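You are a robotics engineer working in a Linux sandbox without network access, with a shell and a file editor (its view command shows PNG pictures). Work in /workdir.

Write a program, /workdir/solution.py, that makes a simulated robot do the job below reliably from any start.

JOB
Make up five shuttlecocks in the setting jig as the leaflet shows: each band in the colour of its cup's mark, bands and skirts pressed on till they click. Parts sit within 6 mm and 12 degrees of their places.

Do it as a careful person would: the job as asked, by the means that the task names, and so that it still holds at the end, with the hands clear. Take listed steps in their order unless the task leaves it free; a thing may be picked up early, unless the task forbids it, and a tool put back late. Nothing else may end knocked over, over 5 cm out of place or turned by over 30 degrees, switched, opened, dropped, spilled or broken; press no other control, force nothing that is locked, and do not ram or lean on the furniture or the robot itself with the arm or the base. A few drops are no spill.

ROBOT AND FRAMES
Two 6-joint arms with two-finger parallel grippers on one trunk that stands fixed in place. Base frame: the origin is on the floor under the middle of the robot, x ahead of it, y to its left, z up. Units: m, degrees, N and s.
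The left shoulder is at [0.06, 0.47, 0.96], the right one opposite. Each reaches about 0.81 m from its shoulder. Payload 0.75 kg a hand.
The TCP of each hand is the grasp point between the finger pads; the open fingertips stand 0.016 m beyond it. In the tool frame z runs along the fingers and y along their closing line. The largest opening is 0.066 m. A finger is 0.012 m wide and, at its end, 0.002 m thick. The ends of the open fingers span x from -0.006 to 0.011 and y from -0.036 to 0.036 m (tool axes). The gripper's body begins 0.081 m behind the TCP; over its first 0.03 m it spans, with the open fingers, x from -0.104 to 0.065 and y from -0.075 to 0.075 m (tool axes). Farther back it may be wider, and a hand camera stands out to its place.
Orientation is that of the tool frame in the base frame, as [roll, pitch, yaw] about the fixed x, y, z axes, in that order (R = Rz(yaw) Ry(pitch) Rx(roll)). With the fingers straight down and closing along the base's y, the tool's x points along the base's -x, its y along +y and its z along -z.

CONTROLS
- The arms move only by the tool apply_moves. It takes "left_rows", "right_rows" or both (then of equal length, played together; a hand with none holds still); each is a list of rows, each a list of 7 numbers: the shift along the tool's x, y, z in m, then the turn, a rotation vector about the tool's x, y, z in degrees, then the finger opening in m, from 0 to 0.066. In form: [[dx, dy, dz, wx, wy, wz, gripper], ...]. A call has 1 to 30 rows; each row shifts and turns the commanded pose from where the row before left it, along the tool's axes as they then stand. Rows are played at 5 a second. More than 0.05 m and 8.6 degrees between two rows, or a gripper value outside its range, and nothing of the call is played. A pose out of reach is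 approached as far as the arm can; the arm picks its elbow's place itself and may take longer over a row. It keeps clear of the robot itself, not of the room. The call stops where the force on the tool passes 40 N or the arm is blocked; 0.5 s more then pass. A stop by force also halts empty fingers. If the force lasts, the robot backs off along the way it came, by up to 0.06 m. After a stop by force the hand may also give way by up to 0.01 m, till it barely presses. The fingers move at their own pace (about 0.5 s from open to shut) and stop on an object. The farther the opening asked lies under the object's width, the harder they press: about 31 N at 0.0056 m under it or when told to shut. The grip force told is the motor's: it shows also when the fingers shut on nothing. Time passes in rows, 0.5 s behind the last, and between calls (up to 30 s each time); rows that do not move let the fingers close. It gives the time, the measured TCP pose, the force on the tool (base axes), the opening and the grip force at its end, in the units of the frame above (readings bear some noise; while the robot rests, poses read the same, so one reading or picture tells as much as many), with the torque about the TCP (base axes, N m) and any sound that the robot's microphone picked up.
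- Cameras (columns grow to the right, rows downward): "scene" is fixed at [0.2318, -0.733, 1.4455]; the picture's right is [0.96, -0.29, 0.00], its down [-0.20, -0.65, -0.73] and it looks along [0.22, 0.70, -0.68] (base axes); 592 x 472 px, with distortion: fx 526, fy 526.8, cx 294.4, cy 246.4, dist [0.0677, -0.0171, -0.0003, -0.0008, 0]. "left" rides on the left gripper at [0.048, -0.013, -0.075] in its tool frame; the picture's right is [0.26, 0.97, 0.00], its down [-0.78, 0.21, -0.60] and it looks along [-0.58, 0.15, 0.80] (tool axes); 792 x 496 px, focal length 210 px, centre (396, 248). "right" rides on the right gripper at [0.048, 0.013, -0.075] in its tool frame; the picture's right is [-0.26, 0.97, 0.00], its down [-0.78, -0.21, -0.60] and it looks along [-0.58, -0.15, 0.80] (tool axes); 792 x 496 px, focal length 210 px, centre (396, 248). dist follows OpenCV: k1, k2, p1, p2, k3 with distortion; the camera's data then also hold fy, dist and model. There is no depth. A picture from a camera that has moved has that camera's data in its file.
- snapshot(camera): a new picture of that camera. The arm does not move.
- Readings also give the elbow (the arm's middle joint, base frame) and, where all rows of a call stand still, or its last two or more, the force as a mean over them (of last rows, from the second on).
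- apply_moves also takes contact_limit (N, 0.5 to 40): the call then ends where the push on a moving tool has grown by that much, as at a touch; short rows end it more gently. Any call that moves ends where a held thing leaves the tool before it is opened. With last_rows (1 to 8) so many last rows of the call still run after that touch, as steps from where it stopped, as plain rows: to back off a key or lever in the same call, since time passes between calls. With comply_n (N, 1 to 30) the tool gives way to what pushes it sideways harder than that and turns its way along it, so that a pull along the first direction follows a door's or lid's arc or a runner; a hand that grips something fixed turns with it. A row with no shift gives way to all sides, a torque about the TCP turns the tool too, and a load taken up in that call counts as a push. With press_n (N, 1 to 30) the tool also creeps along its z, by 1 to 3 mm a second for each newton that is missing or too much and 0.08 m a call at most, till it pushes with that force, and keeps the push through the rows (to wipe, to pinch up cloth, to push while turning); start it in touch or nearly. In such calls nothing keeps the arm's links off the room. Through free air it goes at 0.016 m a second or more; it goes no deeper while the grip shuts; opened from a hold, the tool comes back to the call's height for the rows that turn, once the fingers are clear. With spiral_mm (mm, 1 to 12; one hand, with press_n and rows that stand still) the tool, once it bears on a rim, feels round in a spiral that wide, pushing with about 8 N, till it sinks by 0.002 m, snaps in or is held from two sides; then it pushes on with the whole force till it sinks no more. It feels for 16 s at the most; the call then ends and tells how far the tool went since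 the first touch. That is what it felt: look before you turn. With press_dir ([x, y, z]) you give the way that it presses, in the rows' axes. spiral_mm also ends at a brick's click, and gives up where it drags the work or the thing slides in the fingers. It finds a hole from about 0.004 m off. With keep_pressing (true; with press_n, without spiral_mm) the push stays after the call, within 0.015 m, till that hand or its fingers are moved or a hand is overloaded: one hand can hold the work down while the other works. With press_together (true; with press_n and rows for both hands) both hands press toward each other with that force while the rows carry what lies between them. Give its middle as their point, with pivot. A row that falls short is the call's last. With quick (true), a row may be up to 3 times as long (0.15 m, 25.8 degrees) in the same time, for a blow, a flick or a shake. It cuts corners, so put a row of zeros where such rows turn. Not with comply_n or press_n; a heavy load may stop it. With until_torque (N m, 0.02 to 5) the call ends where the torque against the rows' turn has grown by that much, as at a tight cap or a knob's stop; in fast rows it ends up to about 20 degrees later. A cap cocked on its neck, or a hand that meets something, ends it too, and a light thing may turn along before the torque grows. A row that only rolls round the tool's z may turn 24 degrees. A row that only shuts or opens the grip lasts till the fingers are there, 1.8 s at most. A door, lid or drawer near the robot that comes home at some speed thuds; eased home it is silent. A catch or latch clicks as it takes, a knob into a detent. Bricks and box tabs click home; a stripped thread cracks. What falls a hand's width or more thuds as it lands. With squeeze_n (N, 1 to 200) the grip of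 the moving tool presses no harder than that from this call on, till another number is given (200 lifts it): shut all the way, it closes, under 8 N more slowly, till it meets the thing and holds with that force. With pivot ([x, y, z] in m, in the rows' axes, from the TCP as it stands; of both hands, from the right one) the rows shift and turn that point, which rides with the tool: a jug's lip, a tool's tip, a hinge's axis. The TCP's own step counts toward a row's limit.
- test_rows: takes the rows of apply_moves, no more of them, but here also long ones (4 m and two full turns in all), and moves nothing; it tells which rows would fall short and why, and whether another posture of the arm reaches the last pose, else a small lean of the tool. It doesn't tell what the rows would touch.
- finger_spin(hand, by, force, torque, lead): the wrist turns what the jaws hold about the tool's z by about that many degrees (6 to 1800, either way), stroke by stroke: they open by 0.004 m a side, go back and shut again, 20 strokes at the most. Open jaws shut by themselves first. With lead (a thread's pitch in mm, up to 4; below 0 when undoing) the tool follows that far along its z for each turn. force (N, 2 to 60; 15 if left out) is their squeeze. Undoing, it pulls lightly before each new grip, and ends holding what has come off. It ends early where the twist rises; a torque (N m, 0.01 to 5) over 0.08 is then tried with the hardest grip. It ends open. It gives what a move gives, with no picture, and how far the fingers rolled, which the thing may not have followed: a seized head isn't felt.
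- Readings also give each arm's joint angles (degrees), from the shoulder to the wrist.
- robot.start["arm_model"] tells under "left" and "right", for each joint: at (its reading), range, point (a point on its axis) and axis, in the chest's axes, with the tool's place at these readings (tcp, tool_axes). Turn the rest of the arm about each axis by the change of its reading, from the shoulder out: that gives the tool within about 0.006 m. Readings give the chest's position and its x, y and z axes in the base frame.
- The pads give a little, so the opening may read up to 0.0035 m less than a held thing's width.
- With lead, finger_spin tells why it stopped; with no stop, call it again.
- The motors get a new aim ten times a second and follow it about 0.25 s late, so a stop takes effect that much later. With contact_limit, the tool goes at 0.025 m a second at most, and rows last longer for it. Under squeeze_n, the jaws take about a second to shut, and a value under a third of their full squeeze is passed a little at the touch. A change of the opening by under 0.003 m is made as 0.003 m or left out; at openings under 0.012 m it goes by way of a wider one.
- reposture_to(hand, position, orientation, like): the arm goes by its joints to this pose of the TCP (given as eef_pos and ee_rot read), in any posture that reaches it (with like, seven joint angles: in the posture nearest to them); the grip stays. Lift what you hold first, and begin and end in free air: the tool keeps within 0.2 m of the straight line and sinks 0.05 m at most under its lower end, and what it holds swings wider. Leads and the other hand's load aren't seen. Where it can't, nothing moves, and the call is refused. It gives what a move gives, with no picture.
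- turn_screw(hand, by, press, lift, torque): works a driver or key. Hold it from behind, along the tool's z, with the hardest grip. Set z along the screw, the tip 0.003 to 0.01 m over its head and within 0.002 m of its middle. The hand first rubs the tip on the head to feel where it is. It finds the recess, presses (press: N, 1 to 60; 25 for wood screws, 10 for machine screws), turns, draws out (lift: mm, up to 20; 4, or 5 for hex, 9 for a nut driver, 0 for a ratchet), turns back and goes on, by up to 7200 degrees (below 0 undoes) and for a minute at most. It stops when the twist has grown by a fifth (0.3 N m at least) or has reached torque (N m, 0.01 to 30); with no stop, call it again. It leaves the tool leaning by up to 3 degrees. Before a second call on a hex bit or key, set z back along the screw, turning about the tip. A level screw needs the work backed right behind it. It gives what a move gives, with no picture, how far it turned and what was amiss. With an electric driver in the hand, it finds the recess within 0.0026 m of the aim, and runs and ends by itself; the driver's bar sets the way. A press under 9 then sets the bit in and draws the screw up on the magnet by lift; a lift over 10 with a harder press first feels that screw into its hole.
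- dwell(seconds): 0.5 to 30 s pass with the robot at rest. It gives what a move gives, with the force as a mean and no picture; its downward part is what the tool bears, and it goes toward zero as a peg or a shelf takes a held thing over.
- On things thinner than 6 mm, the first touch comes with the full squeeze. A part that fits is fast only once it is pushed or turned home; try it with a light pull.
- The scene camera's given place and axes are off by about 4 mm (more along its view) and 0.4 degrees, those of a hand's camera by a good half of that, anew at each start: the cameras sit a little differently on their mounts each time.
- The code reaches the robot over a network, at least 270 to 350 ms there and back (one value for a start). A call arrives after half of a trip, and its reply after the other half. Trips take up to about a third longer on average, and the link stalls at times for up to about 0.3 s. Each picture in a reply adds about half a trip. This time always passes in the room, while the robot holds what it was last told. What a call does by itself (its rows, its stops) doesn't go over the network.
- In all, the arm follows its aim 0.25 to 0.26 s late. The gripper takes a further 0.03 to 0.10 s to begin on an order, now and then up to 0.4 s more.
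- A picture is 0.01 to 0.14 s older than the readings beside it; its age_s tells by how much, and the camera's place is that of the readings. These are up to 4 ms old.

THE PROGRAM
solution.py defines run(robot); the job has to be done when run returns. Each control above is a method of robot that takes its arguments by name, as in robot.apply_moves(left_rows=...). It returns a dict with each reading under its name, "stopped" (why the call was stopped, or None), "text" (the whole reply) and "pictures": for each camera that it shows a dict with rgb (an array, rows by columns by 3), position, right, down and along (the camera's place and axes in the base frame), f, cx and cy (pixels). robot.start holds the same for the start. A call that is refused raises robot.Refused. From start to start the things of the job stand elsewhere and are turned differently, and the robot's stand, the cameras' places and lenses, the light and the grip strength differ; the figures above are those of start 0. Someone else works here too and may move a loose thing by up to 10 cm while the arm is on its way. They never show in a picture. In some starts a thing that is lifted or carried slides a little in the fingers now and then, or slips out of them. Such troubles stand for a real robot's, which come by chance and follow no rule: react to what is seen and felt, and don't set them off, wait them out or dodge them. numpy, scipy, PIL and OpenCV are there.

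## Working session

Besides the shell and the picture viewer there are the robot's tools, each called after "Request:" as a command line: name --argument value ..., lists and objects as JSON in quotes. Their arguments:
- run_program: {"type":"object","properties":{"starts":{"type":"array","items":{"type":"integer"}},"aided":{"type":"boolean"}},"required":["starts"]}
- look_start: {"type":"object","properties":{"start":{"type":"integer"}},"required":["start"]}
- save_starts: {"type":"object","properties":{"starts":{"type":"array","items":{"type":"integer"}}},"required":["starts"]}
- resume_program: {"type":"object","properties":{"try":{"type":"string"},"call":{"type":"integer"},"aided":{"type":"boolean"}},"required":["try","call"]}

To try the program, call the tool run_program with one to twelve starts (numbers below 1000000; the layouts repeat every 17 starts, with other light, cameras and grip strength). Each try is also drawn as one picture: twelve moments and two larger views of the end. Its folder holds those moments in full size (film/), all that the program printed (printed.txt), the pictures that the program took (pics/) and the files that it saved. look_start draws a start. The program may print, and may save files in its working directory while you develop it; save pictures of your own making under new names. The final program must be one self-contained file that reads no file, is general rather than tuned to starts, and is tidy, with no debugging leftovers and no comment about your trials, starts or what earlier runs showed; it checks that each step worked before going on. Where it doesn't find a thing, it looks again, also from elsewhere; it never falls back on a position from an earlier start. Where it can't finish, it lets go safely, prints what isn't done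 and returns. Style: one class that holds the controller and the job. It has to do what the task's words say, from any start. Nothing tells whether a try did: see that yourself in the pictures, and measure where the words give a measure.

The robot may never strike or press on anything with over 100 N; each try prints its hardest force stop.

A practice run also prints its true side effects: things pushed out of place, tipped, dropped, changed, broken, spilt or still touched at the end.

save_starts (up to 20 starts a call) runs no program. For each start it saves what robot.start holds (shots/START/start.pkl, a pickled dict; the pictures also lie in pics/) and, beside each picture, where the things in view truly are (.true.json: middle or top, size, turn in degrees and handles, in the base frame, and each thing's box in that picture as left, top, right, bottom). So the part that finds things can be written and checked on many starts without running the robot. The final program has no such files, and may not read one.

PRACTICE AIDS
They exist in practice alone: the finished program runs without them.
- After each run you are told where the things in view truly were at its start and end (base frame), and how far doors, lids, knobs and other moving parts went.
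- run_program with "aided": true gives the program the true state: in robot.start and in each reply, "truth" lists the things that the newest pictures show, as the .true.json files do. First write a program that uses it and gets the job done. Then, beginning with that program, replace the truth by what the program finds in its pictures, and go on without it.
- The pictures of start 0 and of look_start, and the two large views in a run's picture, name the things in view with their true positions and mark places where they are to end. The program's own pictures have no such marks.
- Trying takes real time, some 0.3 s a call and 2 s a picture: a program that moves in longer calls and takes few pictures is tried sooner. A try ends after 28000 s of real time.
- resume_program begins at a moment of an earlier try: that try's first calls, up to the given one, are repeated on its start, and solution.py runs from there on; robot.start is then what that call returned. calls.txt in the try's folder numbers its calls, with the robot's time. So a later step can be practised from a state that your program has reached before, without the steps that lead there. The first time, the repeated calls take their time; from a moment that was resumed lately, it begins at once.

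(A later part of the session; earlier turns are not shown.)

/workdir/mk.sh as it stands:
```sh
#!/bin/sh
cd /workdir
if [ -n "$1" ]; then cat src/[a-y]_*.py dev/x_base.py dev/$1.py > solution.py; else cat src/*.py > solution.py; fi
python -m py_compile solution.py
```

```bash
cd /workdir && cat src/f_find.py src/g_route.py
```

```text
    # ------------------------------------------------------------ finding the station and the parts

    def find_station(self):
        """Slides a plan of the station over what all three cameras see of the table."""
        self.station = pose((0, 0, TABLE_HEIGHT))
        cell, layers = 4, np.array([layer(name) for name in ('table', 'tray', 'pale')])
        ground = np.moveaxis(np.mgrid[-100:1000:cell, -700:800:cell, 5:6], 0, -1)[:, :, 0]
        seen = 0
        for view, blur in [(self.scene(), 1)] + [(self.snapshot(arm), 4) for arm in self.arms]:
            seen = seen + cv2.GaussianBlur(share(view, pixels_of(view, ground)[:, :, None], layers).astype(np.float32), (0, 0), blur)
        corner, best = np.array([-200, -360]), -np.inf
        for yaw in np.arange(-20, 21) * DEG:
            plan = np.zeros((150, 220, 3), np.float32)
            for margin in (16, 0):
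                for centre, half, _, _, colour, _ in PLATES:
                    outline = centre + np.array([(1, 1), (1, -1), (-1, -1), (-1, 1)]) * np.add(half, margin)
                    value = (1, -1, -1) if margin else (-1, 1, 0) if colour == 'tray' else (-1, 0, 1)
                    fill_hull(plan, ((outline @ about_z(yaw)[:2, :2].T - corner) / cell)[:, ::-1], value)
            _, score, _, (column, row) = cv2.minMaxLoc(cv2.matchTemplate(seen, plan, cv2.TM_CCORR))
            if score > best:
                best, found = score, pose((*(ground[row, column, :2] - corner), TABLE_HEIGHT), about_z(yaw))
        self.station = found

    def find_bearings(self):
        """Finds the cameras on the hands, the station on the table, and the hands over the station."""
        for bearing, reach, height in ((48, 350, 210), (38, 380, 260), (58, 360, 290)):
            for arm in self.arms:
                self.reposture(arm, self.lookout(arm, bearing * DEG, reach, height, 25 * DEG))
                arm.errors, arm.doubt = 0 * arm.errors, ARM_DOUBT
            if all([self.calibrate_camera(arm) for arm in self.arms]):
                self.find_station()
                views = [self.look(arm) for arm in self.arms]
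                if all(view.placed for view in views):
                    return views
        raise RuntimeError('the jig and its trays were not found')

    def overview(self):
        """The scene camera's view with both arms out of the way, in a list that is empty if it shows too little."""
        for arm in self.arms:
            if not arm.parked:
                self.park(arm)
        view = self.scene()
        match = fit([(view, np.eye(4))], spread(4, 4, 7, [.5 * DEG] * 3), station_outline(view.pose))
        view.pose = view.pose @ inverse(nudge(match.step))
        arms = cv2.morphologyEx(np.uint8((view.light < .7) & (view.layers[layer('table')] + view.layers[layer('tray')] < .3)), cv2.MORPH_OPEN, np.ones((27, 27), np.uint8))
        view.clear = view.clear & ~arms
        return [view] if match.hits >= 40 and match.quality > .2 else []

    def look_at(self, spot, height):
        """A view of a spot on the table from the nearer hand, which stands that high."""
        arm = min(self.arms, key=lambda arm: length(self.base(arm, arm.errors)[:2, 3] - spot))
        x, y, _ = apply(self.station, (*spot, 0)) - SHOULDER[arm.name]
        tilt = np.clip((np.hypot(x, y) - 380) / 14, 0, 25) * DEG
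        reach = np.clip(np.hypot(x, y) + 65 - (height + 60) * np.tan(tilt + 18 * DEG), 300, 570)
        command = self.lookout(arm, -np.sign(SHOULDER[arm.name][1]) * np.arctan2(y, x), reach, height, tilt)
        self.use(arm)
        arm.opening = OPEN
        goal = self.tool(arm, backward(command))
        self.travel(arm, lifted(goal, max(0, 25 - gap(widened(self.heights(), 20), apply(goal, hand_shape(OPEN))))))
        return self.look(arm)

    def find_surroundings(self, views):
        """Adds the leaflet to the height map, and whatever covers the table to both sides of the station."""
        guesses = lattice(np.arange(170, 480, 10), np.arange(-260, 300, 14), np.arange(-36, 37, 4) * DEG)
        places = pose(guesses * (1, 1, 0), about_z(guesses[:, 2]))
        rim = walk(np.array([(74, -210, 128), LEAFLET[0], LEAFLET[1], (74, 210, 128)]), 30)
        inner, outer = rim * (1, .95, 1) + (5, 0, 9), rim * (1, 1.05, 1) - (10, 0, 0) * (rim[:, 2:] == 0)
        score = sum(((1 - share(view, pixels_of(view, apply(places, inner)), layer('table')))
                     * share(view, pixels_of(view, apply(places, inner)), layer('pale'))
                     * share(view, pixels_of(view, apply(places, outer)), layer('table'))).sum(1) for view in views)
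        self.leaflet = places[score.argmax()]
        x, y, _ = np.moveaxis(apply(inverse(self.leaflet), GROUND), -1, 0)
        tent = np.clip(1.74 * (x + 8), 0, 262) * (abs(y) < 222) * (x < 220)
        bare = np.max([share(view, pixels_of(view, GROUND), layer('table')) for view in views], 0) > .3
        beside = (widened(np.uint8(bare), 8) == 0) & (abs(GROUND[..., 1]) > 480) & (GROUND[..., 0] > -60)
        self.ground = np.maximum(station_heights(), np.maximum(tent, beside * np.where(GROUND[..., 0] > 320, 262, 80))).astype(np.float32)

    def read_marks(self, views):
        spots = np.array([lattice((x - 33, x - 25, x + 25, x + 33), y + np.arange(-18, 19, 3), 7) for x, y in CUPS])
        votes = [sum(share(view, pixels_of(view, spots), layer(colour)).sum(1) for view in views) for colour in COLOURS]
        self.marks = [COLOURS[index] for index in np.argmax(votes, 0)]

    def facing(self, views, spot, *without):
        """The sharpest views of a spot, with the parts that stand before it covered."""
        around = spot + lattice((-12, 12), (-12, 12), 0)
        views = [view for view in views if visible(view, pixels_of(view, around)).any()]
        views = sorted(views, key=lambda view: length(view.pose[:3, 3] - spot) / view.focal[0])[:4]
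        return [covered(view, [body(part)[::5] for part in self.others(*without)
                               if length(middle(part) - view.pose[:3, 3]) < length(spot - view.pose[:3, 3])]) for view in views]

    def refine(self, views, part, shift, degrees):
        """Corrects a loose part's pose, which is about this far off, by laying its outline onto the views."""
        doubt = wobble(KINDS[part.kind].bulk, part.pose[:3, :3].T, (shift, shift, shift / 3), [degrees] * 3)
        match = fit([(view, inverse(view.pose) @ part.pose) for view in views], doubt, part_outline(part.kind, part.colour))
        if match.quality > SURE:
            part.pose = settled(self.ground, part.kind, part.pose @ nudge(match.step))
        return match

    def examine(self, views, kind, colour, spot):
        """How well a part that stands or lies near a spot suits the views, and that part."""
        model, heights, guesses = KINDS[kind], self.heights(), []
        views = self.facing(views, np.r_[spot, heights[under(spot)] + model.height / 2])
        seats = [seat for seat in seats_for(kind) if length(seat[:2, 3] - spot) < 10]
        spots = spot + lattice(*[np.arange(-3, 4) * model.size / 8] * 2)
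        for degrees in (0, *model.lying):
            for heading in range(0, 360, 30 if degrees % 180 else 360):
                places = resting(heights, kind, spots, about_z(heading * DEG) @ about_y(degrees * DEG))
                scores, _ = likeness(views, part_outline(kind, colour), places, 7)
                guesses.append((scores.max() + .05 * (degrees == 0), places[scores.argmax()]))
        places = seats + [place for _, place in sorted(guesses, key=lambda guess: -guess[0])[:2]]
        parts = [SimpleNamespace(kind=kind, colour=colour, pose=place, cup=None) for place in places]
        matches = [self.refine(views, part, model.size / 12, 10) for part in parts]
        best = np.argmax([match.quality * match.hits * (1.3 if number < len(seats) else 1) for number, match in enumerate(matches)])
        return matches[best].quality, parts[best]

    def sites(self, views, kind, colour):
        """The spots at which a part's colour shows from all sides without a known thing being there."""
        points, votes, seen = GROUND + np.multiply.outer(self.ground + min(KINDS[kind].bulk, 25), UP), 0, .5
        for view in views:
            view = covered(view, [body(part)[::5] for part in self.parts if part.kind != 'cork' or kind != 'band'])
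            pixels, weight = pixels_of(view, points), view.focal[0] / length(points - view.pose[:3, 3])
            votes = votes + weight * share(view, pixels, layer(colour or KINDS[kind].colour))
            seen = seen + weight * visible(view, pixels)
        votes = np.float32(votes / seen * (self.ground < 30) * (GROUND[..., 0] > -85))
        for (centre, half, top, _, plate, _), mark in zip(PLATES + MARKS, [None] * len(PLATES) + list(np.repeat(self.marks, 2))):
            if plate == 'pale' and kind in ('cork', 'skirt') or plate == 'mark' and mark == colour:
                votes[(abs(GROUND[..., :2] - centre) <= np.add(half, 2)).all(-1) & (self.ground < 7)] = 0
        votes = cv2.GaussianBlur(votes, (0, 0), max(KINDS[kind].size / 4, 9) / CELL)
        peaks = (votes == widened(votes, 12)) & (votes > .3 * votes.max())
        return list(GROUND[peaks][np.argsort(-votes[peaks])[:12], :2])

    def missing(self):
        """The kind and colour of each part that the job needs and that isn't known to be anywhere."""
        needed = Counter(self.wanted(kind, cup) for kind, cup in STEPS)
        return needed - Counter((part.kind, part.colour) for part in self.parts)

    def wanted(self, kind, cup):
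        return kind, self.marks[cup] if kind == 'band' else None

    def take_stock(self, views):
        """Finds all loose parts anew: on their seats, where they last were, and then wherever their colour shows."""
        former = self.loose()
        self.parts = self.others(*former)
        for hunting in (False, True, True):
            for kind, colour in reversed(self.missing()):
                spots = self.sites(views, kind, colour) if hunting else list(np.array(KINDS[kind].seats, float)) + [
                    middle(part)[:2] for part in former if (part.kind, part.colour) == (kind, colour)]
                found = [self.examine(views, kind, colour, spot) for spot in np.unique(np.round(spots), axis=0)]
                for quality, part in sorted(found, key=lambda found: -found[0]):
                    free = all(length(middle(part) - middle(other)) > .6 * KINDS[kind].size for other in self.parts if other.kind == kind)
                    if quality > SURE and free and self.missing()[kind, colour]:
                        self.parts.append(part)

    def survey(self, views):
        """Looks over the whole table, and once more from nearer by where a missing part's colour shows."""
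        first, views = self.leaflet is None, views + self.overview()
        if first:
            self.find_surroundings(views)
        views += [self.look_at(spot, height) for *spot, height in SURVEY]
        if first:
            self.find_surroundings(views)
            self.read_marks(views)
        self.take_stock(views)
        if self.missing():
            spots = [spot for wanted in self.missing() for spot in self.sites(views, *wanted)[:3]]
            views += [self.look_at(spot, 150) for spot in sorted(spots, key=lambda spot: spot[1])]
            self.take_stock(views)

    # ------------------------------------------------------------ choosing the part, the arm and the grasp

    def loose(self, kind=None):
        return [part for part in self.parts if part.cup is None and kind in (None, part.kind)]

    def others(self, *parts):
        return [other for other in self.parts if not any(other is part for part in parts)]

    def heights(self, *without):
        """The height map of the station and all parts but the given ones."""
        return heaped(self.ground, map(body, self.others(*without)))

    def prices(self, kind, place, maps, reserve=0.):
        """What it costs each arm to hold a part at a pose with each grasp, and the tool's best pose for that.

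        reserve is the travel that the shoulder has to have left for pressing.
        """
        grasps = GRASPS[kind]
        tools = place @ SPINS @ inverse([grasp.held for grasp in grasps])[:, None]
        price = np.array([strain(self.joints_for(arm, tools) + (0, reserve, 0, 0, 0, 0))
                          + .1 * strain(self.joints_for(arm, lifted(tools, 70)) + (0, 0, 12 * DEG, 0, 0, 0))
                          for arm in self.arms])
        slant = abs(tools[..., 2, 1])
        price += np.where((slant < .35) & (tools[..., 2, 2] < -.3), (slant / .2) ** 2, np.inf)
        for failure in self.failures:
            price += 3 * (abs((tools - failure) * (1, 1, 1, .01)).max((-2, -1)) < .2)
        for number, grasp in enumerate(grasps):
            possible = np.isfinite(price[:, number]).any(0)
            points = apply(tools[number, possible], grasp.hand)
            below, wary = under(points), np.clip((6 - grasp.hand[:, 2]) / 30, 0, 1)
            for (margin, penalty), heights in zip(MARGINS, maps):
                tight = (points[..., 2] - margin * wary - heights[below]).min(1) < -1.5
                price[:, number, possible] += np.where(tight, penalty, 0)
            price[:, number] += grasp.price
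        return price.min(2), tools[np.arange(len(grasps)), price.argmin(2)]

    def free_places(self, kind, lying):
        """Where a part may be put down for a while: upright, and on request also leaning or on its side."""
        spots = np.r_[lattice(57, np.arange(-400, 260, 25)), lattice((140, 220), (-240, -310, -380))]
        spots = spots[widened(self.heights(), 28)[under(spots)] == 0]
        places = seats_for(kind) if kind in ('cork', 'skirt') else list(pose(np.c_[spots, 0 * spots[:, 0]]))
        for heading in np.arange(0, 360, 45) * DEG if lying else []:
            axes = about_z(heading) @ about_y(KINDS[kind].lying[0] * DEG)
            places += [place for place in resting(0 * self.ground, kind, spots[::3], axes)
                       if gap(self.ground, apply(place, KINDS[kind].shape)) > -1]
        ready = [cup for cup in range(len(CUPS)) if kind == 'skirt' and self.next_for(cup) == kind]
        others = widened(heaped(0 * self.ground - 9, [body(part) for part in self.parts if part.cup not in ready]), 6)
        return [place for place in places + [in_jig(kind, cup) for cup in ready] if gap(others, apply(place, KINDS[kind].shape)) > 0]

    def route(self, parts, cup=None):
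        """The first leg of the cheapest way to bring one of the parts into a cup or, with no cup, out of the way.

        The way may lead over free places, at which the part changes hands or is taken with another grasp.
        """
        kind, legs = parts[0].kind, []
        below = [part for part in self.parts if cup is not None and part.cup == cup]
        maps = with_margins(heaped(self.heights(*parts[:len(parts) == 1]), FULL_JIG if cup is None else []))
        for effort, enough in enumerate((RELAY_PRICE, 5 * RELAY_PRICE, np.inf)):
            places = self.free_places(kind, lying=effort > 1) if effort else []
            relays = [self.prices(kind, place, maps) for place in places]
            for part in parts:
                pick = self.prices(kind, part.pose, with_margins(self.heights(part)))
                puts = [self.prices(kind, in_jig(kind, cup or 0), with_margins(self.heights(part, *below)), 3 * DEG)] + relays
                price = np.array([put[0] for put in puts])
                price[0] += [0 if grasp.fits and cup is not None else np.inf for grasp in GRASPS[kind]]
                ahead = np.array([0] + [600 / apart(place, in_jig(kind, 2)) if cup is None and apart(place, part.pose) > 90
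                                        else np.inf for place in places])
                for _ in range(4):
                    holding = (price + ahead[:, None, None]).min(0)
                    ahead = np.minimum(ahead, (price + holding).min((1, 2)) + RELAY_PRICE)
                total = pick[0] + price + ahead[:, None, None] - part.pose[1, 3] / 400
                stop, side, hold = np.unravel_index(total.argmin(), total.shape)
                grasp = GRASPS[kind][hold]
                legs.append(SimpleNamespace(part=part, arm=self.arms[side], grasp=grasp, tool=pick[1][side, hold], price=total.min(),
                                            place=puts[stop][1][side, hold] @ grasp.held, cup=None if stop else cup))
            best = min(legs, key=lambda leg: leg.price)
            if best.price < enough:
                return best
        return None

    def next_for(self, cup):
        """The kind of part that a cup needs next, if any."""
        return [*KINDS, None][sum(part.cup == cup for part in self.parts)]

    def next_leg(self, kind, cup):
        """What to move next for a step of the leaflet: its part, or first whatever is or will be in the way."""
        parts = [part for part in self.loose() if (part.kind, part.colour) == self.wanted(kind, cup)]
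        goal, full = in_jig(kind, cup), heaped(self.ground, FULL_JIG)
        if not parts:
            return None
        for part in sorted(self.loose(), key=lambda part: length(middle(part)[:2] - CUPS[cup]))[:3]:
            if gap(widened(heaped(0 * self.ground, [body(part)]), 4), apply(goal, KINDS[kind].shape)) < 0:
                return self.route([part], cup if (part.kind, part.colour) == self.wanted(kind, cup) else None)
        for cone in self.loose('cone') if kind == 'skirt' else []:
            leg = self.prices('cone', cone.pose, with_margins(full))[0].min() > 5 and self.route([cone])
            if leg:
                return leg
        strays = [part for part in parts if all(apart(part.pose, seat) > 20 for seat in seats_for(kind))]
        leg = strays and self.route(strays, cup) or self.route(parts, cup)
        spots = np.array([goal[:2, 3]] + [middle(part)[:2] for part in parts])
        for part in sorted(self.loose(), key=lambda part: length(spots - middle(part)[:2]).min())[:len(parts) + 3]:
            leg = leg or self.route([part])
        return leg
```

```bash
cd /workdir && cat src/h_work.py dev/x_base.py dev/x6.py; cat sum.sh at.sh lg.sh
```

```text
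    # ------------------------------------------------------------ picking up, putting down and pressing

    def undisturbed(self, arm, view):
        """Whether the loose cones round the hand still stand where they are believed to."""
        near = [cone for cone in self.loose('cone') if cone is not arm.load and apart(cone.pose, self.tool(arm)) < 170]
        matches = [self.refine(self.facing([view], middle(cone), cone), copy(cone), 2, 2) for cone in near]
        return not any(match.shown > 30 and match.quality < SURE / 2 for match in matches)

    def rise(self, arm, height):
        """Lifts the hand straight up, and makes sure of its command if a move has been cut short."""
        done = self.move(arm, lifted(self.tool(arm), height + 30 * arm.adrift), 4)
        if arm.adrift:
            self.reposture(arm, forward(arm.joints))
        return done

    def holds(self, arm):
        return arm.width > 8

    def pick(self, arm, part, grasp, tool):
        """Takes a part up; on the way down it checks twice that the part is still there."""
        self.use(arm)
        arm.opening = grasp.opening
        tips = apply(tool, grasp.hand)[:, 2].min()
        gate = max(body(part)[:, 2].max() - tips, 4) + 2
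        for step, height in ((self.travel, max(88 - tips, gate + 16)), (self.move, gate + 3)):
            if not step(arm, lifted(tool, height)):
                return False
            view, before = self.look(arm), part.pose
            if self.refine(self.facing([view], middle(part), part), part, 2, 3).quality < SURE / 2:
                return False
            if not self.undisturbed(arm, view):
                return False
            tool = carried_along(tool, before, part.pose)
        arm.view = None
        if not (self.descend(arm, tool, gate + 2, .5 if part.kind == 'skirt' else 2) and self.move(arm, lifted(tool, 2.5), 2)
                and self.descend(arm, tool, .2, .7) and self.grip(arm, 0) and -6 < arm.width - grasp.width < 3.5):
            return False
        part.pose = tool @ grasp.held
        arm.load, arm.held, arm.grasp, arm.origin = part, inverse(self.tool(arm)) @ part.pose, grasp, part.pose
        arm.held[1, 3] -= apply(arm.held, grasp.height * UP)[1]
        return self.rise(arm, 10) and self.holds(arm)

    def check_load(self, arm, view):
        """Measures how the part sits in the fingers, and takes that over if it has slid."""
        part, (shift, degrees) = arm.load, KINDS[arm.load.kind].blur
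        doubt = wobble(arm.grasp.height, arm.held[:3, :3].T, (2, .3, 2), (2, 4, 1))
        near, far = (fit([(view, inverse(arm.camera) @ arm.held)], scale * doubt, part_outline(part.kind, part.colour))
                     for scale in (1, 9))
        match = far if far.hits > 1.3 * near.hits else near
        if match.quality > .15 and (length(match.step[:3]) > shift or length(match.step[3:5]) > degrees * DEG):
            arm.held = arm.held @ nudge(match.step)
        return match

    def press(self, arm, goal, gate, most):
        """Feeds the tool down to a pose, pushing harder wherever it sticks; tells how far above that pose it ends.

        It pushes only lightly where it sticks high up, and gives up where the tool is drawn aside.
        """
        going = self.move(arm, lifted(goal, gate + 4), 3) and self.descend(arm, goal, gate, .6)
        push, above = 0, self.tool(arm)[2, 3] - goal[2, 3]
        while going and push <= (most if above < gate / 2 else 3) and above > -gate / 2 and not self.clicked:
            going = self.push_step(arm, lifted(goal, above - 1.4), push)
            if not going or apart(self.tool(arm), goal) > 3.5:
                break
            sunk = above - (self.tool(arm)[2, 3] - goal[2, 3])
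            above, push = above - sunk, push + min(push + 1, 3) if sunk < .6 else push * (sunk < 2.2 or push > 3)
        if going:
            self.push_step(arm, self.tool(arm))
        return above

    def press_home(self, arm, part):
        """Presses a band or skirt that sits on its cork with the fingertips."""
        arm.opening, height = KINDS[part.kind].pressed
        axes = self.tool(arm)[:3, :3]
        self.press(arm, pose(apply(part.pose, height * UP) - axes @ FINGERTIPS, axes), 6 + height / 5, 33)
        self.rise(arm, 20)

    def put(self, arm, place, cup):
        """Sets the held part down at a pose; in a cup, bands and skirts are pressed till they click."""
        part, model = arm.load, KINDS[arm.load.kind]
        clicks, self.clicked = model.pressed and cup is not None, False
        if not self.travel(arm, lifted(place, model.entry + 14) @ inverse(arm.held)):
            return False
        for offset in NUDGES:
            self.check_load(arm, self.look(arm))
            above = self.press(arm, pose((*offset, 0)) @ place @ inverse(arm.held), model.entry + 1, 27 if clicks else 3)
            if self.clicked or above < 3 or not self.holds(arm) or cup is None and offset == NUDGES[-1]:
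                break
            self.rise(arm, model.entry + 8 - above)
        else:
            return False
        self.release(arm)
        part.pose = place
        self.look(arm)
        if clicks and not self.clicked:
            self.press_home(arm, part)
            self.look(arm)
        home = self.clicked if clicks else above < 3
        part.cup = cup if home else None
        self.refine(self.facing([arm.view], middle(part), *self.parts), copy(part), 2, 3)
        return home

    def release(self, arm):
        """Opens the fingers and lifts them off whatever is between them."""
        if arm.opening < 8:
            self.grip(arm, min(arm.width + 12, OPEN))
        arm.load = None
        self.rise(arm, 20)

    # ------------------------------------------------------------ the job

    def carry_out(self, leg):
        """Does one leg. Where that fails, what is still held goes back, and the table is looked over anew."""
        arm = leg.arm
        arm.view = None
        picked = self.pick(arm, leg.part, leg.grasp, leg.tool)
        if picked and self.put(arm, leg.place, leg.cup):
            return
        views = [arm.view] if arm.view and not picked else []
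        if arm.load is None or self.holds(arm):
            self.failures.append(leg.place @ inverse(leg.grasp.held) if picked else leg.tool)
        if arm.load and self.holds(arm):
            self.rise(arm, 10)
            self.put(arm, arm.origin, None)
        self.release(arm)
        self.survey(views)

    def work(self):
        self.survey(self.find_bearings())
        for _ in range(45):
            legs = (self.next_leg(kind, cup) for kind, cup in STEPS if self.next_for(cup) == kind)
            leg = next(filter(None, legs), None)
            if not leg or len(self.failures) > 5:
                break
            self.carry_out(leg)
        self.overview()


import pickle, time, traceback
np.set_printoptions(suppress=True, linewidth=250, precision=1)
class Spy:
    def __init__(s, robot):
        s.r = robot; s.start = robot.start; s.Refused = robot.Refused; s.n = 0; s.truth = robot.start.get('truth'); s.pic = None
    def __getattr__(s, k):
        f = getattr(s.r, k)
        def g(**kw):
            s.n += 1
            r = f(**kw)
            if r.get('truth'): s.truth = r['truth']
            if k == 'snapshot': s.pic = {a: b for a, b in r['pictures'][kw['camera']].items() if a != 'rgb'}
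            return r
        return g
LAST = [None]; _fit = fit
def fit(*a):
    LAST[0] = _fit(*a); return LAST[0]
def brief(T): return '%s/%.0f' % (T[:3, 3], tilt_of(T) / DEG)
class X(ShuttleJob):
    def __init__(s, robot):
        s.log = []; s.txt = open('log.txt', 'w'); s.tag = ''; s.t0 = time.time()
        super().__init__(Spy(robot))
    def say(s, *a):
        print('[%d]' % s.robot.n, *a, file=s.txt, flush=True)
    def note(s, reply):
        s.reply = reply
        ex = [l[:200] for l in reply['text'].split('\n') if l and not l.startswith(('left_', 'right_', 'clock', 'chest', 'left joints allow', 'right joints allow', 'stops so far'))]
        if s.robot.n and (ex or reply['stopped']): s.say('TEXT', reply['stopped'] and 'STOP', ex)
        return super().note(reply)
    def force(s, arm): return np.array(s.reply[arm.name + '_wrist_force']) @ about_z(arm.joints[0])
    def follow(s, arm, legs, pace):
        r = super().follow(arm, legs, pace); Z = about_z(arm.joints[0])
        s.say('go', arm.name[0], 'at', s.tool(arm)[:3, 3], 'err', between(s.tool(arm, legs[-1][-1]), s.tool(arm))[:3] @ Z, 'top %.0f' % s.tool(arm, np.concatenate(legs))[:, 2, 3].max(), 'w %.1f' % arm.width)
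        return r
    def grip(s, arm, opening, **kw):
        r = super().grip(arm, opening, **kw)
        s.say('grip', arm.name[0], '%.0f' % opening, 'w %.1f' % arm.width, s.reply[arm.name + '_grasp_force'], 'at', s.tool(arm)[:3, 3])
        return r
    def scene(s):
        v = super().scene(); s.log.append(dict(kind='scene', n=s.robot.n, pic=s.robot.pic, pose=v.pose, truth=s.robot.truth, tag=s.tag)); return v
    def look(s, arm):
        T0 = s.tool(arm)
        v = super().look(arm); m = LAST[0]; e = between(T0, s.tool(arm)); Z = about_z(arm.joints[0]); v.n = s.robot.n
        s.say('look', arm.name[0], s.tag, 'innov', e[:3] @ Z, e[3:] @ Z / DEG, m.hits, '%.2f' % m.quality)
        s.log.append(dict(kind='look', hand=arm.name, tag=s.tag, n=s.robot.n, pic=s.robot.pic, q=arm.joints, pose=v.pose, camera=arm.camera, T0=T0, hits=m.hits, quality=m.quality, width=arm.width, truth=s.robot.truth, station=s.station, errors=arm.errors, table=v.table,
                          held=arm.held if arm.load else None, load=arm.load and dict(vars(arm.load)), parts=[dict(vars(p)) for p in s.parts], leaflet=s.leaflet))
        return v
    def push_step(s, arm, goal, push=0.):
        s.most = max(getattr(s, 'most', 0), push); r = super().push_step(arm, goal, push); Z = about_z(arm.joints[0])
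        s.say('push', '%.0f' % push, 'z %.1f' % s.tool(arm)[2, 3], 'err', between(goal, s.tool(arm))[:3] @ Z, 'Fz %.0f' % s.force(arm)[2], 'w %.1f' % arm.width)
        return r
    def true_of(s, part):
        if not hasattr(s, 'org'): s.org = np.r_[np.round((s.station[:2, 3] - (35, 0)) / 50) * 50 + (35, 0), 740]
        c = apply(part.pose, KINDS[part.kind].height / 2 * UP)
        T = [(np.array(t['centre']) * 1000 - s.org - c, t.get('tilt', 0)) for t in s.robot.truth or [] if part.kind in t['name'] and 'centre' in t]
        if not T: return ''
        d, t = min(T, key=lambda x: length(x[0])); return 'true %s/%d' % (d, t) if length(d) < 40 else ''
    def survey(s, views):
        s.tag = 'survey'; s.say('SURVEY'); s.quiet = True
        super().survey(views); s.quiet = False
        s.say('STOCK', 'missing', list(s.missing().elements()), [(p.kind, brief(p.pose), s.true_of(p)) for p in s.loose() if not any(np.allclose(p.pose, q) for q in seats_for(p.kind))])
    def refine(s, views, part, *a):
        b = part.pose; m = super().refine(views, part, *a)
        if not s.quiet and m.shown: s.say('refine', part.kind, brief(b), 'step', m.step[:3], m.step[3:5] / DEG, 'q %.2f/%d' % (m.quality, m.shown), s.true_of(part))
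        return m
    def pick(s, arm, part, grasp, tool):
        s.tag = part.kind + ' pick'; s.say('PICK', arm.name, part.kind, part.colour or '', brief(part.pose), 'grasp %.0f' % (180 - tilt_of(grasp.held) / DEG), 'q', (s.joints_for(arm, tool) / DEG).round())
        r = super().pick(arm, part, grasp, tool)
        if not r: s.say('PICK FAILED')
        return r
    def check_load(s, arm, view):
        h = arm.held; before = s.true_of(SimpleNamespace(kind=arm.load.kind, pose=s.tool(arm) @ h)); m = r = super().check_load(arm, view)
        s.say('LOAD', apply(nudge(m.step), arm.grasp.height * UP) - arm.grasp.height * UP, m.step[3:5] / DEG, 'q %.2f' % m.quality, 'w %.1f' % arm.width, before, '' if arm.held is h else 'SLID ' + s.true_of(SimpleNamespace(kind=arm.load.kind, pose=s.tool(arm) @ arm.held)))
        return r
    def press(s, arm, goal, *a):
        s.most = 0; n = s.robot.n; r = super().press(arm, goal, *a); s.say('PRESS' if arm.load else 'PRESS TIPS', s.robot.n - n, 'calls', 'above %.1f' % r, 'push', s.most, 'click', s.clicked, 'w %.1f' % arm.width); return r
    def put(s, arm, place, cup):
        part = arm.load; s.tag = part.kind + ' put'; s.say('PUT', cup, brief(place), 'q', (s.joints_for(arm, place @ inverse(arm.held)) / DEG).round())
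        r = super().put(arm, place, cup); s.say('PUT', 'ok' if r else 'FAILED', s.true_of(part)); return r
    def main(s):
        try: s.go()
        except Exception: traceback.print_exc(); s.say(traceback.format_exc())
        pickle.dump(s.log, open('log.pkl', 'wb')); print('calls', s.robot.n, 'clock', s.reply['clock'], 'cpu %.0f real %.0f' % (time.process_time(), time.time() - s.t0))
class X1(X):
    def go(s): s.work()
def run(robot): X1(robot).main()
#!/bin/sh
# one line per leg
python - "$@" <<'P'
import sys,re
for run in sys.argv[1:]:
    print('==',run);cur=''
    for l in open(f'/workdir/runs/{run}/log.txt'):
        l=re.sub(r'\s+',' ',l).replace('[ ','[').replace(' ]',']').strip();m=re.match(r'\[(\d+)\] (.*)',l)
        if not m: continue
        n,t=m.groups()
        if t.startswith('PICK ') and 'FAILED' not in t:
            if cur: print(cur)
            cur=n+' '+re.sub(r'\.\d*','',t[5:].split(' q ')[0]).replace('left','L').replace('right','R').replace('grasp ','g').replace(']/0',']')
        elif t.startswith('PUT') and '[' in t and ' q ' in t: cur+=' >'+(t.split()[1] if 'None' not in t else re.sub(r'\.\d*','',t[9:].split('/')[0]))
        elif t.startswith('LOAD'): cur+=' L'+re.sub(r'(\d\.\d)\d',r'\1',t[5:]).replace('true ','T').replace('q ','q').replace('w ','w')
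        elif t.startswith('PRESS'): x=t.replace('TIPS ','').split();cur+=' %s%s/%s%s'%('TIPS' if 'TIPS' in t else 'P',x[4],x[6],'!' if x[8]=='True' else '')
        elif t.startswith('TEXT'): cur+='' if t=="TEXT None ['heard: snap']" else ' <%s %s>'%(n,t[5:170])
        elif t.startswith(('PUT','PICK')): cur+=' '+t[4:].replace('true ','T')
        elif t.startswith('STOCK'): cur+=' STOCK@'+n+t[5:t.index(']')+1]+' '+' '.join(re.sub(r"\.\d*|'",'',x) for x in re.findall(r"\('\w+', '\[.*?\)",t) if 'cone' not in x or ']/0' not in x)
        elif t.startswith('Traceback'): cur+=' EXC'
    print(cur)
P
#!/bin/sh
/workdir/lg.sh $1 | awk -v a=$2 -v b=$3 '{n=substr($1,2)+0; if(n>=a&&n<=b)print}' | cut -c1-${4:-150}
#!/bin/sh
sed -e 's/ dq \[[^]]*\]//' -e 's/ sd \[[^]]*\]//' -e 's/  */ /g' -e 's/\[ /[/g' -e "s/{[^}]*} //" -e 's/\([0-9]\.[0-9]\)[0-9]\([] ]\)/\1\2/g' /workdir/runs/$1/log.txt
```

```bash
cd /workdir && ./mk.sh x6 && wc -l solution.py
```

```text
1394 solution.py
```

Request:
run_program --starts '[0,1,2,3,6,7]' --aided true

```text
start 0: the program ran to its end; ended at 3384 s after 1370 calls; force stops 0; side effects: none; picture: runs/019_start0/film.png
truly, at the start (base frame, m): blank cork middle [0.385, 0.216, 0.757], turned -90.0 degrees; setting cone middle [0.596, -0.178, 0.775], turned 155.0 degrees; blank cork middle [0.385, 0.168, 0.757], turned -90.0 degrees; setting cone middle [0.568, -0.29, 0.775], turned -10.0 degrees; blank cork middle [0.385, 0.12, 0.757], turned -90.0 degrees; setting cone middle [0.45, -0.42, 0.775], turned -102.0 degrees; blank cork middle [0.385, 0.072, 0.757], turned -90.0 degrees; setting cone middle [0.446, -0.029, 0.775], turned -48.0 degrees; blank cork middle [0.385, 0.024, 0.757], turned -90.0 degrees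; setting cone middle [0.497, -0.321, 0.775], turned -50.0 degrees; green speed band middle [0.385, -0.17, 0.759], turned 90.0 degrees; glued skirt middle [0.478, 0.265, 0.76], turned 47.0 degrees; blue speed band middle [0.385, -0.074, 0.759], turned 90.0 degrees; glued skirt middle [0.54, 0.308, 0.781], turned 90.0 degrees; red speed band middle [0.385, -0.266, 0.759], turned 90.0 degrees; glued skirt middle [0.405, 0.392, 0.781], turned 90.0 degrees
truly, at the end (base frame, m): setting cone middle [0.605, -0.379, 0.775], turned 155.0 degrees; blank cork middle [0.515, 0.104, 0.76], turned -175.0 degrees; setting cone middle [0.526, -0.379, 0.775], turned -22.0 degrees; setting cone middle [0.45, -0.42, 0.775], turned -102.0 degrees; setting cone middle [0.515, 0.188, 0.817], turned -37.0 degrees; setting cone middle [0.443, -0.35, 0.775], turned -42.0 degrees; green speed band middle [0.515, -0.148, 0.768], turned 76.0 degrees; glued skirt middle [0.478, 0.265, 0.76], turned 47.0 degrees; blue speed band middle [0.515, 0.104, 0.768], turned -162.0 degrees; glued skirt middle [0.515, -0.064, 0.799], turned 71.0 degrees; red speed band middle [0.515, 0.02, 0.768], turned 33.0 degrees; glued skirt middle [0.515, 0.02, 0.799], turned 91.0 degrees; blue speed band middle [0.515, -0.064, 0.768], turned 103.0 degrees; glued skirt middle [0.515, 0.188, 0.799], turned 66.0 degrees; green speed band middle [0.515, 0.188, 0.768], turned 91.0 degrees; glued skirt middle [0.515, -0.148, 0.799], turned 37.0 degrees
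calls 1370 clock 3383.1 cpu 153 real 2651

start 1: the program ran to its end; ended at 2643 s after 1083 calls; force stops 0; side effects: none; picture: runs/019_start1/film.png
truly, at the start (base frame, m): blank cork middle [0.335, 0.166, 0.757], turned -90.0 degrees; setting cone middle [0.592, -0.209, 0.775], turned -96.0 degrees; blank cork middle [0.335, 0.118, 0.757], turned -90.0 degrees; setting cone middle [0.392, -0.291, 0.775], turned -61.0 degrees; blank cork middle [0.335, 0.07, 0.757], turned -90.0 degrees; setting cone middle [0.563, -0.405, 0.775], turned 138.0 degrees; blank cork middle [0.335, 0.022, 0.757], turned -90.0 degrees; setting cone middle [0.585, -0.108, 0.775], turned 31.0 degrees; blank cork middle [0.335, -0.026, 0.757], turned -90.0 degrees; setting cone middle [0.622, -0.308, 0.775], turned -14.0 degrees; green speed band middle [0.335, -0.22, 0.759], turned 90.0 degrees; glued skirt middle [0.4, 0.258, 0.781], turned 90.0 degrees; blue speed band middle [0.335, -0.124, 0.759], turned 90.0 degrees; glued skirt middle [0.49, 0.258, 0.781], turned 90.0 degrees; red speed band middle [0.335, -0.316, 0.759], turned 90.0 degrees; glued skirt middle [0.355, 0.342, 0.781], turned 90.0 degrees
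truly, at the end (base frame, m): blank cork middle [0.465, 0.138, 0.76], turned -77.0 degrees; setting cone middle [0.465, 0.138, 0.817], turned -34.0 degrees; blank cork middle [0.465, 0.054, 0.76], turned -90.0 degrees; setting cone middle [0.475, -0.113, 0.797], turned -26.0 degrees; blank cork middle [0.459, -0.231, 0.761], turned -164.0 degrees; setting cone middle [0.48, -0.179, 0.769], turned 127.0 degrees; blank cork middle [0.465, -0.03, 0.759], turned -106.0 degrees; setting cone middle [0.585, -0.108, 0.775], turned 31.0 degrees; blank cork middle [0.371, -0.503, 0.753], turned -16.0 degrees; setting cone middle [0.465, -0.03, 0.816], turned 22.0 degrees; green speed band middle [0.46, -0.239, 0.762], turned 19.0 degrees; glued skirt middle [0.261, -0.424, 0.76], turned -125.0 degrees; blue speed band middle [0.465, 0.054, 0.768], turned -156.0 degrees; glued skirt middle [0.465, -0.03, 0.799], turned 180.0 degrees; red speed band middle [0.465, -0.03, 0.768], turned 96.0 degrees; glued skirt middle [0.361, -0.54, 0.763], turned 172.0 degrees
calls 1083 clock 2642.3 cpu 90 real 2168

start 2: the program ran to its end; ended at 2422 s after 970 calls; force stops 0; side effects: none; picture: runs/019_start2/film.png
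truly, at the start (base frame, m): blank cork middle [0.335, 0.166, 0.757], turned -90.0 degrees; setting cone middle [0.383, -0.417, 0.775], turned 113.0 degrees; blank cork middle [0.335, 0.118, 0.757], turned -90.0 degrees; setting cone middle [0.559, -0.187, 0.775], turned -83.0 degrees; blank cork middle [0.335, 0.07, 0.757], turned -90.0 degrees; setting cone middle [0.315, -0.397, 0.775], turned -109.0 degrees; blank cork middle [0.335, 0.022, 0.757], turned -90.0 degrees; setting cone middle [0.449, -0.419, 0.775], turned 56.0 degrees; blank cork middle [0.335, -0.026, 0.757], turned -90.0 degrees; setting cone middle [0.64, -0.32, 0.775], turned 18.0 degrees; green speed band middle [0.335, -0.22, 0.759], turned 90.0 degrees; glued skirt middle [0.4, 0.258, 0.781], turned 90.0 degrees; blue speed band middle [0.335, -0.124, 0.759], turned 90.0 degrees; glued skirt middle [0.49, 0.258, 0.781], turned 90.0 degrees; red speed band middle [0.335, -0.316, 0.759], turned 90.0 degrees; glued skirt middle [0.355, 0.342, 0.781], turned 90.0 degrees
truly, at the end (base frame, m): setting cone middle [0.465, -0.198, 0.817], turned 79.0 degrees; setting cone middle [0.465, 0.138, 0.817], turned -11.0 degrees; setting cone middle [0.465, -0.114, 0.817], turned -84.0 degrees; setting cone middle [0.466, -0.03, 0.816], turned 80.0 degrees; setting cone middle [0.465, 0.054, 0.817], turned 54.0 degrees; green speed band middle [0.465, -0.198, 0.768], turned 72.0 degrees; glued skirt middle [0.466, -0.03, 0.799], turned 88.0 degrees; blue speed band middle [0.465, 0.054, 0.768], turned -156.0 degrees; glued skirt middle [0.465, -0.114, 0.799], turned 99.0 degrees; red speed band middle [0.465, -0.03, 0.768], turned -175.0 degrees; glued skirt middle [0.465, 0.054, 0.799],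 turned 73.0 degrees; blue speed band middle [0.465, -0.114, 0.768], turned 92.0 degrees; glued skirt middle [0.465, 0.138, 0.799], turned 81.0 degrees; green speed band middle [0.465, 0.138, 0.768], turned 80.0 degrees; glued skirt middle [0.465, -0.198, 0.799], turned -162.0 degrees; red tape gun middle [0.464, 0.534, 0.769], turned 10.0 degrees
calls 970 clock 2421.0 cpu 55 real 2006

start 3: the program ran to its end; ended at 2376 s after 887 calls; force stops 0; side effects: none; picture: runs/019_start3/film.png
truly, at the start (base frame, m): blank cork middle [0.435, 0.266, 0.757], turned -90.0 degrees; setting cone middle [0.669, 0.176, 0.775], turned 62.0 degrees; blank cork middle [0.435, 0.218, 0.757], turned -90.0 degrees; setting cone middle [0.377, -0.277, 0.775], turned 101.0 degrees; blank cork middle [0.435, 0.17, 0.757], turned -90.0 degrees; setting cone middle [0.663, -0.051, 0.775], turned 115.0 degrees; blank cork middle [0.435, 0.122, 0.757], turned -90.0 degrees; setting cone middle [0.692, -0.276, 0.775], turned 158.0 degrees; blank cork middle [0.435, 0.074, 0.757], turned -90.0 degrees; setting cone middle [0.45, -0.324, 0.775], turned -146.0 degrees; green speed band middle [0.435, -0.12, 0.759], turned 90.0 degrees; glued skirt middle [0.5, 0.358, 0.781], turned 90.0 degrees; blue speed band middle [0.435, -0.024, 0.759], turned 90.0 degrees; glued skirt middle [0.59, 0.358, 0.781], turned 90.0 degrees; red speed band middle [0.435, -0.216, 0.759], turned 90.0 degrees; glued skirt middle [0.455, 0.442, 0.781], turned 90.0 degrees
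truly, at the end (base frame, m): blank cork middle [0.565, 0.238, 0.761], turned -93.0 degrees; setting cone middle [0.568, 0.247, 0.818], turned 59.0 degrees; blank cork middle [0.498, 0.203, 0.752], turned -165.0 degrees; setting cone middle [0.565, -0.098, 0.816], turned 114.0 degrees; setting cone middle [0.551, 0.133, 0.769], turned 129.0 degrees; setting cone middle [0.568, 0.071, 0.816], turned -120.0 degrees; setting cone middle [0.565, -0.014, 0.816], turned -72.0 degrees; glued skirt middle [0.567, 0.071, 0.799], turned 82.0 degrees; glued skirt middle [0.565, -0.014, 0.799], turned 73.0 degrees; red speed band middle [0.565, 0.07, 0.768], turned 104.0 degrees; glued skirt middle [0.471, 0.227, 0.768], turned 48.0 degrees; glued skirt middle [0.567, 0.244, 0.801], turned 65.0 degrees; green speed band middle [0.565, 0.239, 0.77], turned 126.0 degrees; glued skirt middle [0.565, -0.098, 0.799], turned 62.0 degrees; used frame middle [0.486, -0.513, 0.757], turned 70.0 degrees; used cork middle [0.477, -0.538, 0.753], turned 70.0 degrees
calls 887 clock 2374.7 cpu 44 real 1986

start 6: the program ran to its end; ended at 1801 s after 761 calls; force stops 0; side effects: none; picture: runs/019_start6/film.png
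truly, at the start (base frame, m): blank cork middle [0.335, 0.116, 0.757], turned -90.0 degrees; setting cone middle [0.281, -0.227, 0.775], turned -133.0 degrees; blank cork middle [0.335, 0.068, 0.757], turned -90.0 degrees; setting cone middle [0.552, -0.266, 0.775], turned -66.0 degrees; blank cork middle [0.335, 0.02, 0.757], turned -90.0 degrees; setting cone middle [0.42, -0.323, 0.775], turned -157.0 degrees; blank cork middle [0.335, -0.028, 0.757], turned -90.0 degrees; setting cone middle [0.57, -0.087, 0.775], turned 148.0 degrees; blank cork middle [0.335, -0.076, 0.757], turned -90.0 degrees; setting cone middle [0.331, -0.504, 0.775], turned 104.0 degrees; green speed band middle [0.335, -0.27, 0.759], turned 90.0 degrees; glued skirt middle [0.4, 0.208, 0.781], turned 90.0 degrees; blue speed band middle [0.335, -0.174, 0.759], turned 90.0 degrees; glued skirt middle [0.49, 0.208, 0.781], turned 90.0 degrees; red speed band middle [0.335, -0.366, 0.759], turned 90.0 degrees; glued skirt middle [0.355, 0.292, 0.781], turned 90.0 degrees
truly, at the end (base frame, m): blank cork middle [0.465, 0.088, 0.76], turned -77.0 degrees; setting cone middle [0.465, -0.08, 0.816], turned -146.0 degrees; setting cone middle [0.465, 0.004, 0.817], turned -31.0 degrees; setting cone middle [0.465, -0.164, 0.816], turned -145.0 degrees; setting cone middle [0.466, 0.09, 0.816], turned 162.0 degrees; setting cone middle [0.465, -0.248, 0.816], turned 140.0 degrees; green speed band middle [0.465, -0.248, 0.768], turned 76.0 degrees; glued skirt middle [0.465, 0.004, 0.799], turned 73.0 degrees; blue speed band middle [0.465, 0.004, 0.768], turned 88.0 degrees; glued skirt middle [0.465, -0.08, 0.799], turned 42.0 degrees; red speed band middle [0.465, -0.08, 0.768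], turned 112.0 degrees; glued skirt middle [0.465, -0.164, 0.799], turned 58.0 degrees; blue speed band middle [0.465, -0.164, 0.768], turned 105.0 degrees; glued skirt middle [0.466, 0.089, 0.799], turned 79.0 degrees; green speed band middle [0.465, 0.088, 0.768], turned 77.0 degrees; glued skirt middle [0.465, -0.248, 0.799], turned 27.0 degrees
calls 761 clock 1800.3 cpu 41 real 1632

start 7: the program ran to its end; ended at 2819 s after 1052 calls; force stops 0; side effects: none; picture: runs/019_start7/film.png
truly, at the start (base frame, m): blank cork middle [0.435, 0.266, 0.757], turned -90.0 degrees; setting cone middle [0.376, 0.033, 0.775], turned -13.0 degrees; blank cork middle [0.435, 0.218, 0.757], turned -90.0 degrees; setting cone middle [0.598, -0.274, 0.775], turned -154.0 degrees; blank cork middle [0.435, 0.17, 0.757], turned -90.0 degrees; setting cone middle [0.695, -0.171, 0.775], turned -97.0 degrees; blank cork middle [0.435, 0.122, 0.757], turned -90.0 degrees; setting cone middle [0.606, -0.173, 0.775], turned -11.0 degrees; blank cork middle [0.435, 0.074, 0.759], turned -177.0 degrees; setting cone middle [0.51, -0.152, 0.775], turned 100.0 degrees; green speed band middle [0.435, -0.12, 0.759], turned 90.0 degrees; glued skirt middle [0.5, 0.358, 0.781], turned 90.0 degrees; blue speed band middle [0.435, -0.024, 0.759], turned 90.0 degrees; glued skirt middle [0.59, 0.358, 0.781], turned 90.0 degrees; red speed band middle [0.435, -0.216, 0.759], turned 90.0 degrees; glued skirt middle [0.455, 0.442, 0.781], turned 90.0 degrees
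truly, at the end (base frame, m): setting cone middle [0.566, 0.237, 0.817], turned 11.0 degrees; blank cork middle [0.565, 0.154, 0.76], turned 176.0 degrees; setting cone middle [0.598, -0.274, 0.775], turned -154.0 degrees; setting cone middle [0.695, -0.171, 0.775], turned -97.0 degrees; blank cork middle [0.565, 0.07, 0.76], turned -88.0 degrees; setting cone middle [0.606, -0.173, 0.775], turned -11.0 degrees; setting cone middle [0.51, -0.152, 0.775], turned 100.0 degrees; green speed band middle [0.565, -0.098, 0.768], turned 88.0 degrees; glued skirt middle [0.595, -0.076, 0.768], turned 145.0 degrees; blue speed band middle [0.565, 0.154, 0.768], turned -175.0 degrees; glued skirt middle [0.608, 0.008, 0.771], turned 110.0 degrees; red speed band middle [0.565, 0.07, 0.768], turned 101.0 degrees; glued skirt middle [0.571, -0.03, 0.795], turned -16.0 degrees; glued skirt middle [0.566, 0.238, 0.799], turned 66.0 degrees; green speed band middle [0.565, 0.238, 0.768], turned 111.0 degrees; glued skirt middle [0.565, -0.098, 0.799], turned 19.0 degrees
calls 1052 clock 2817.8 cpu 97 real 2267
```

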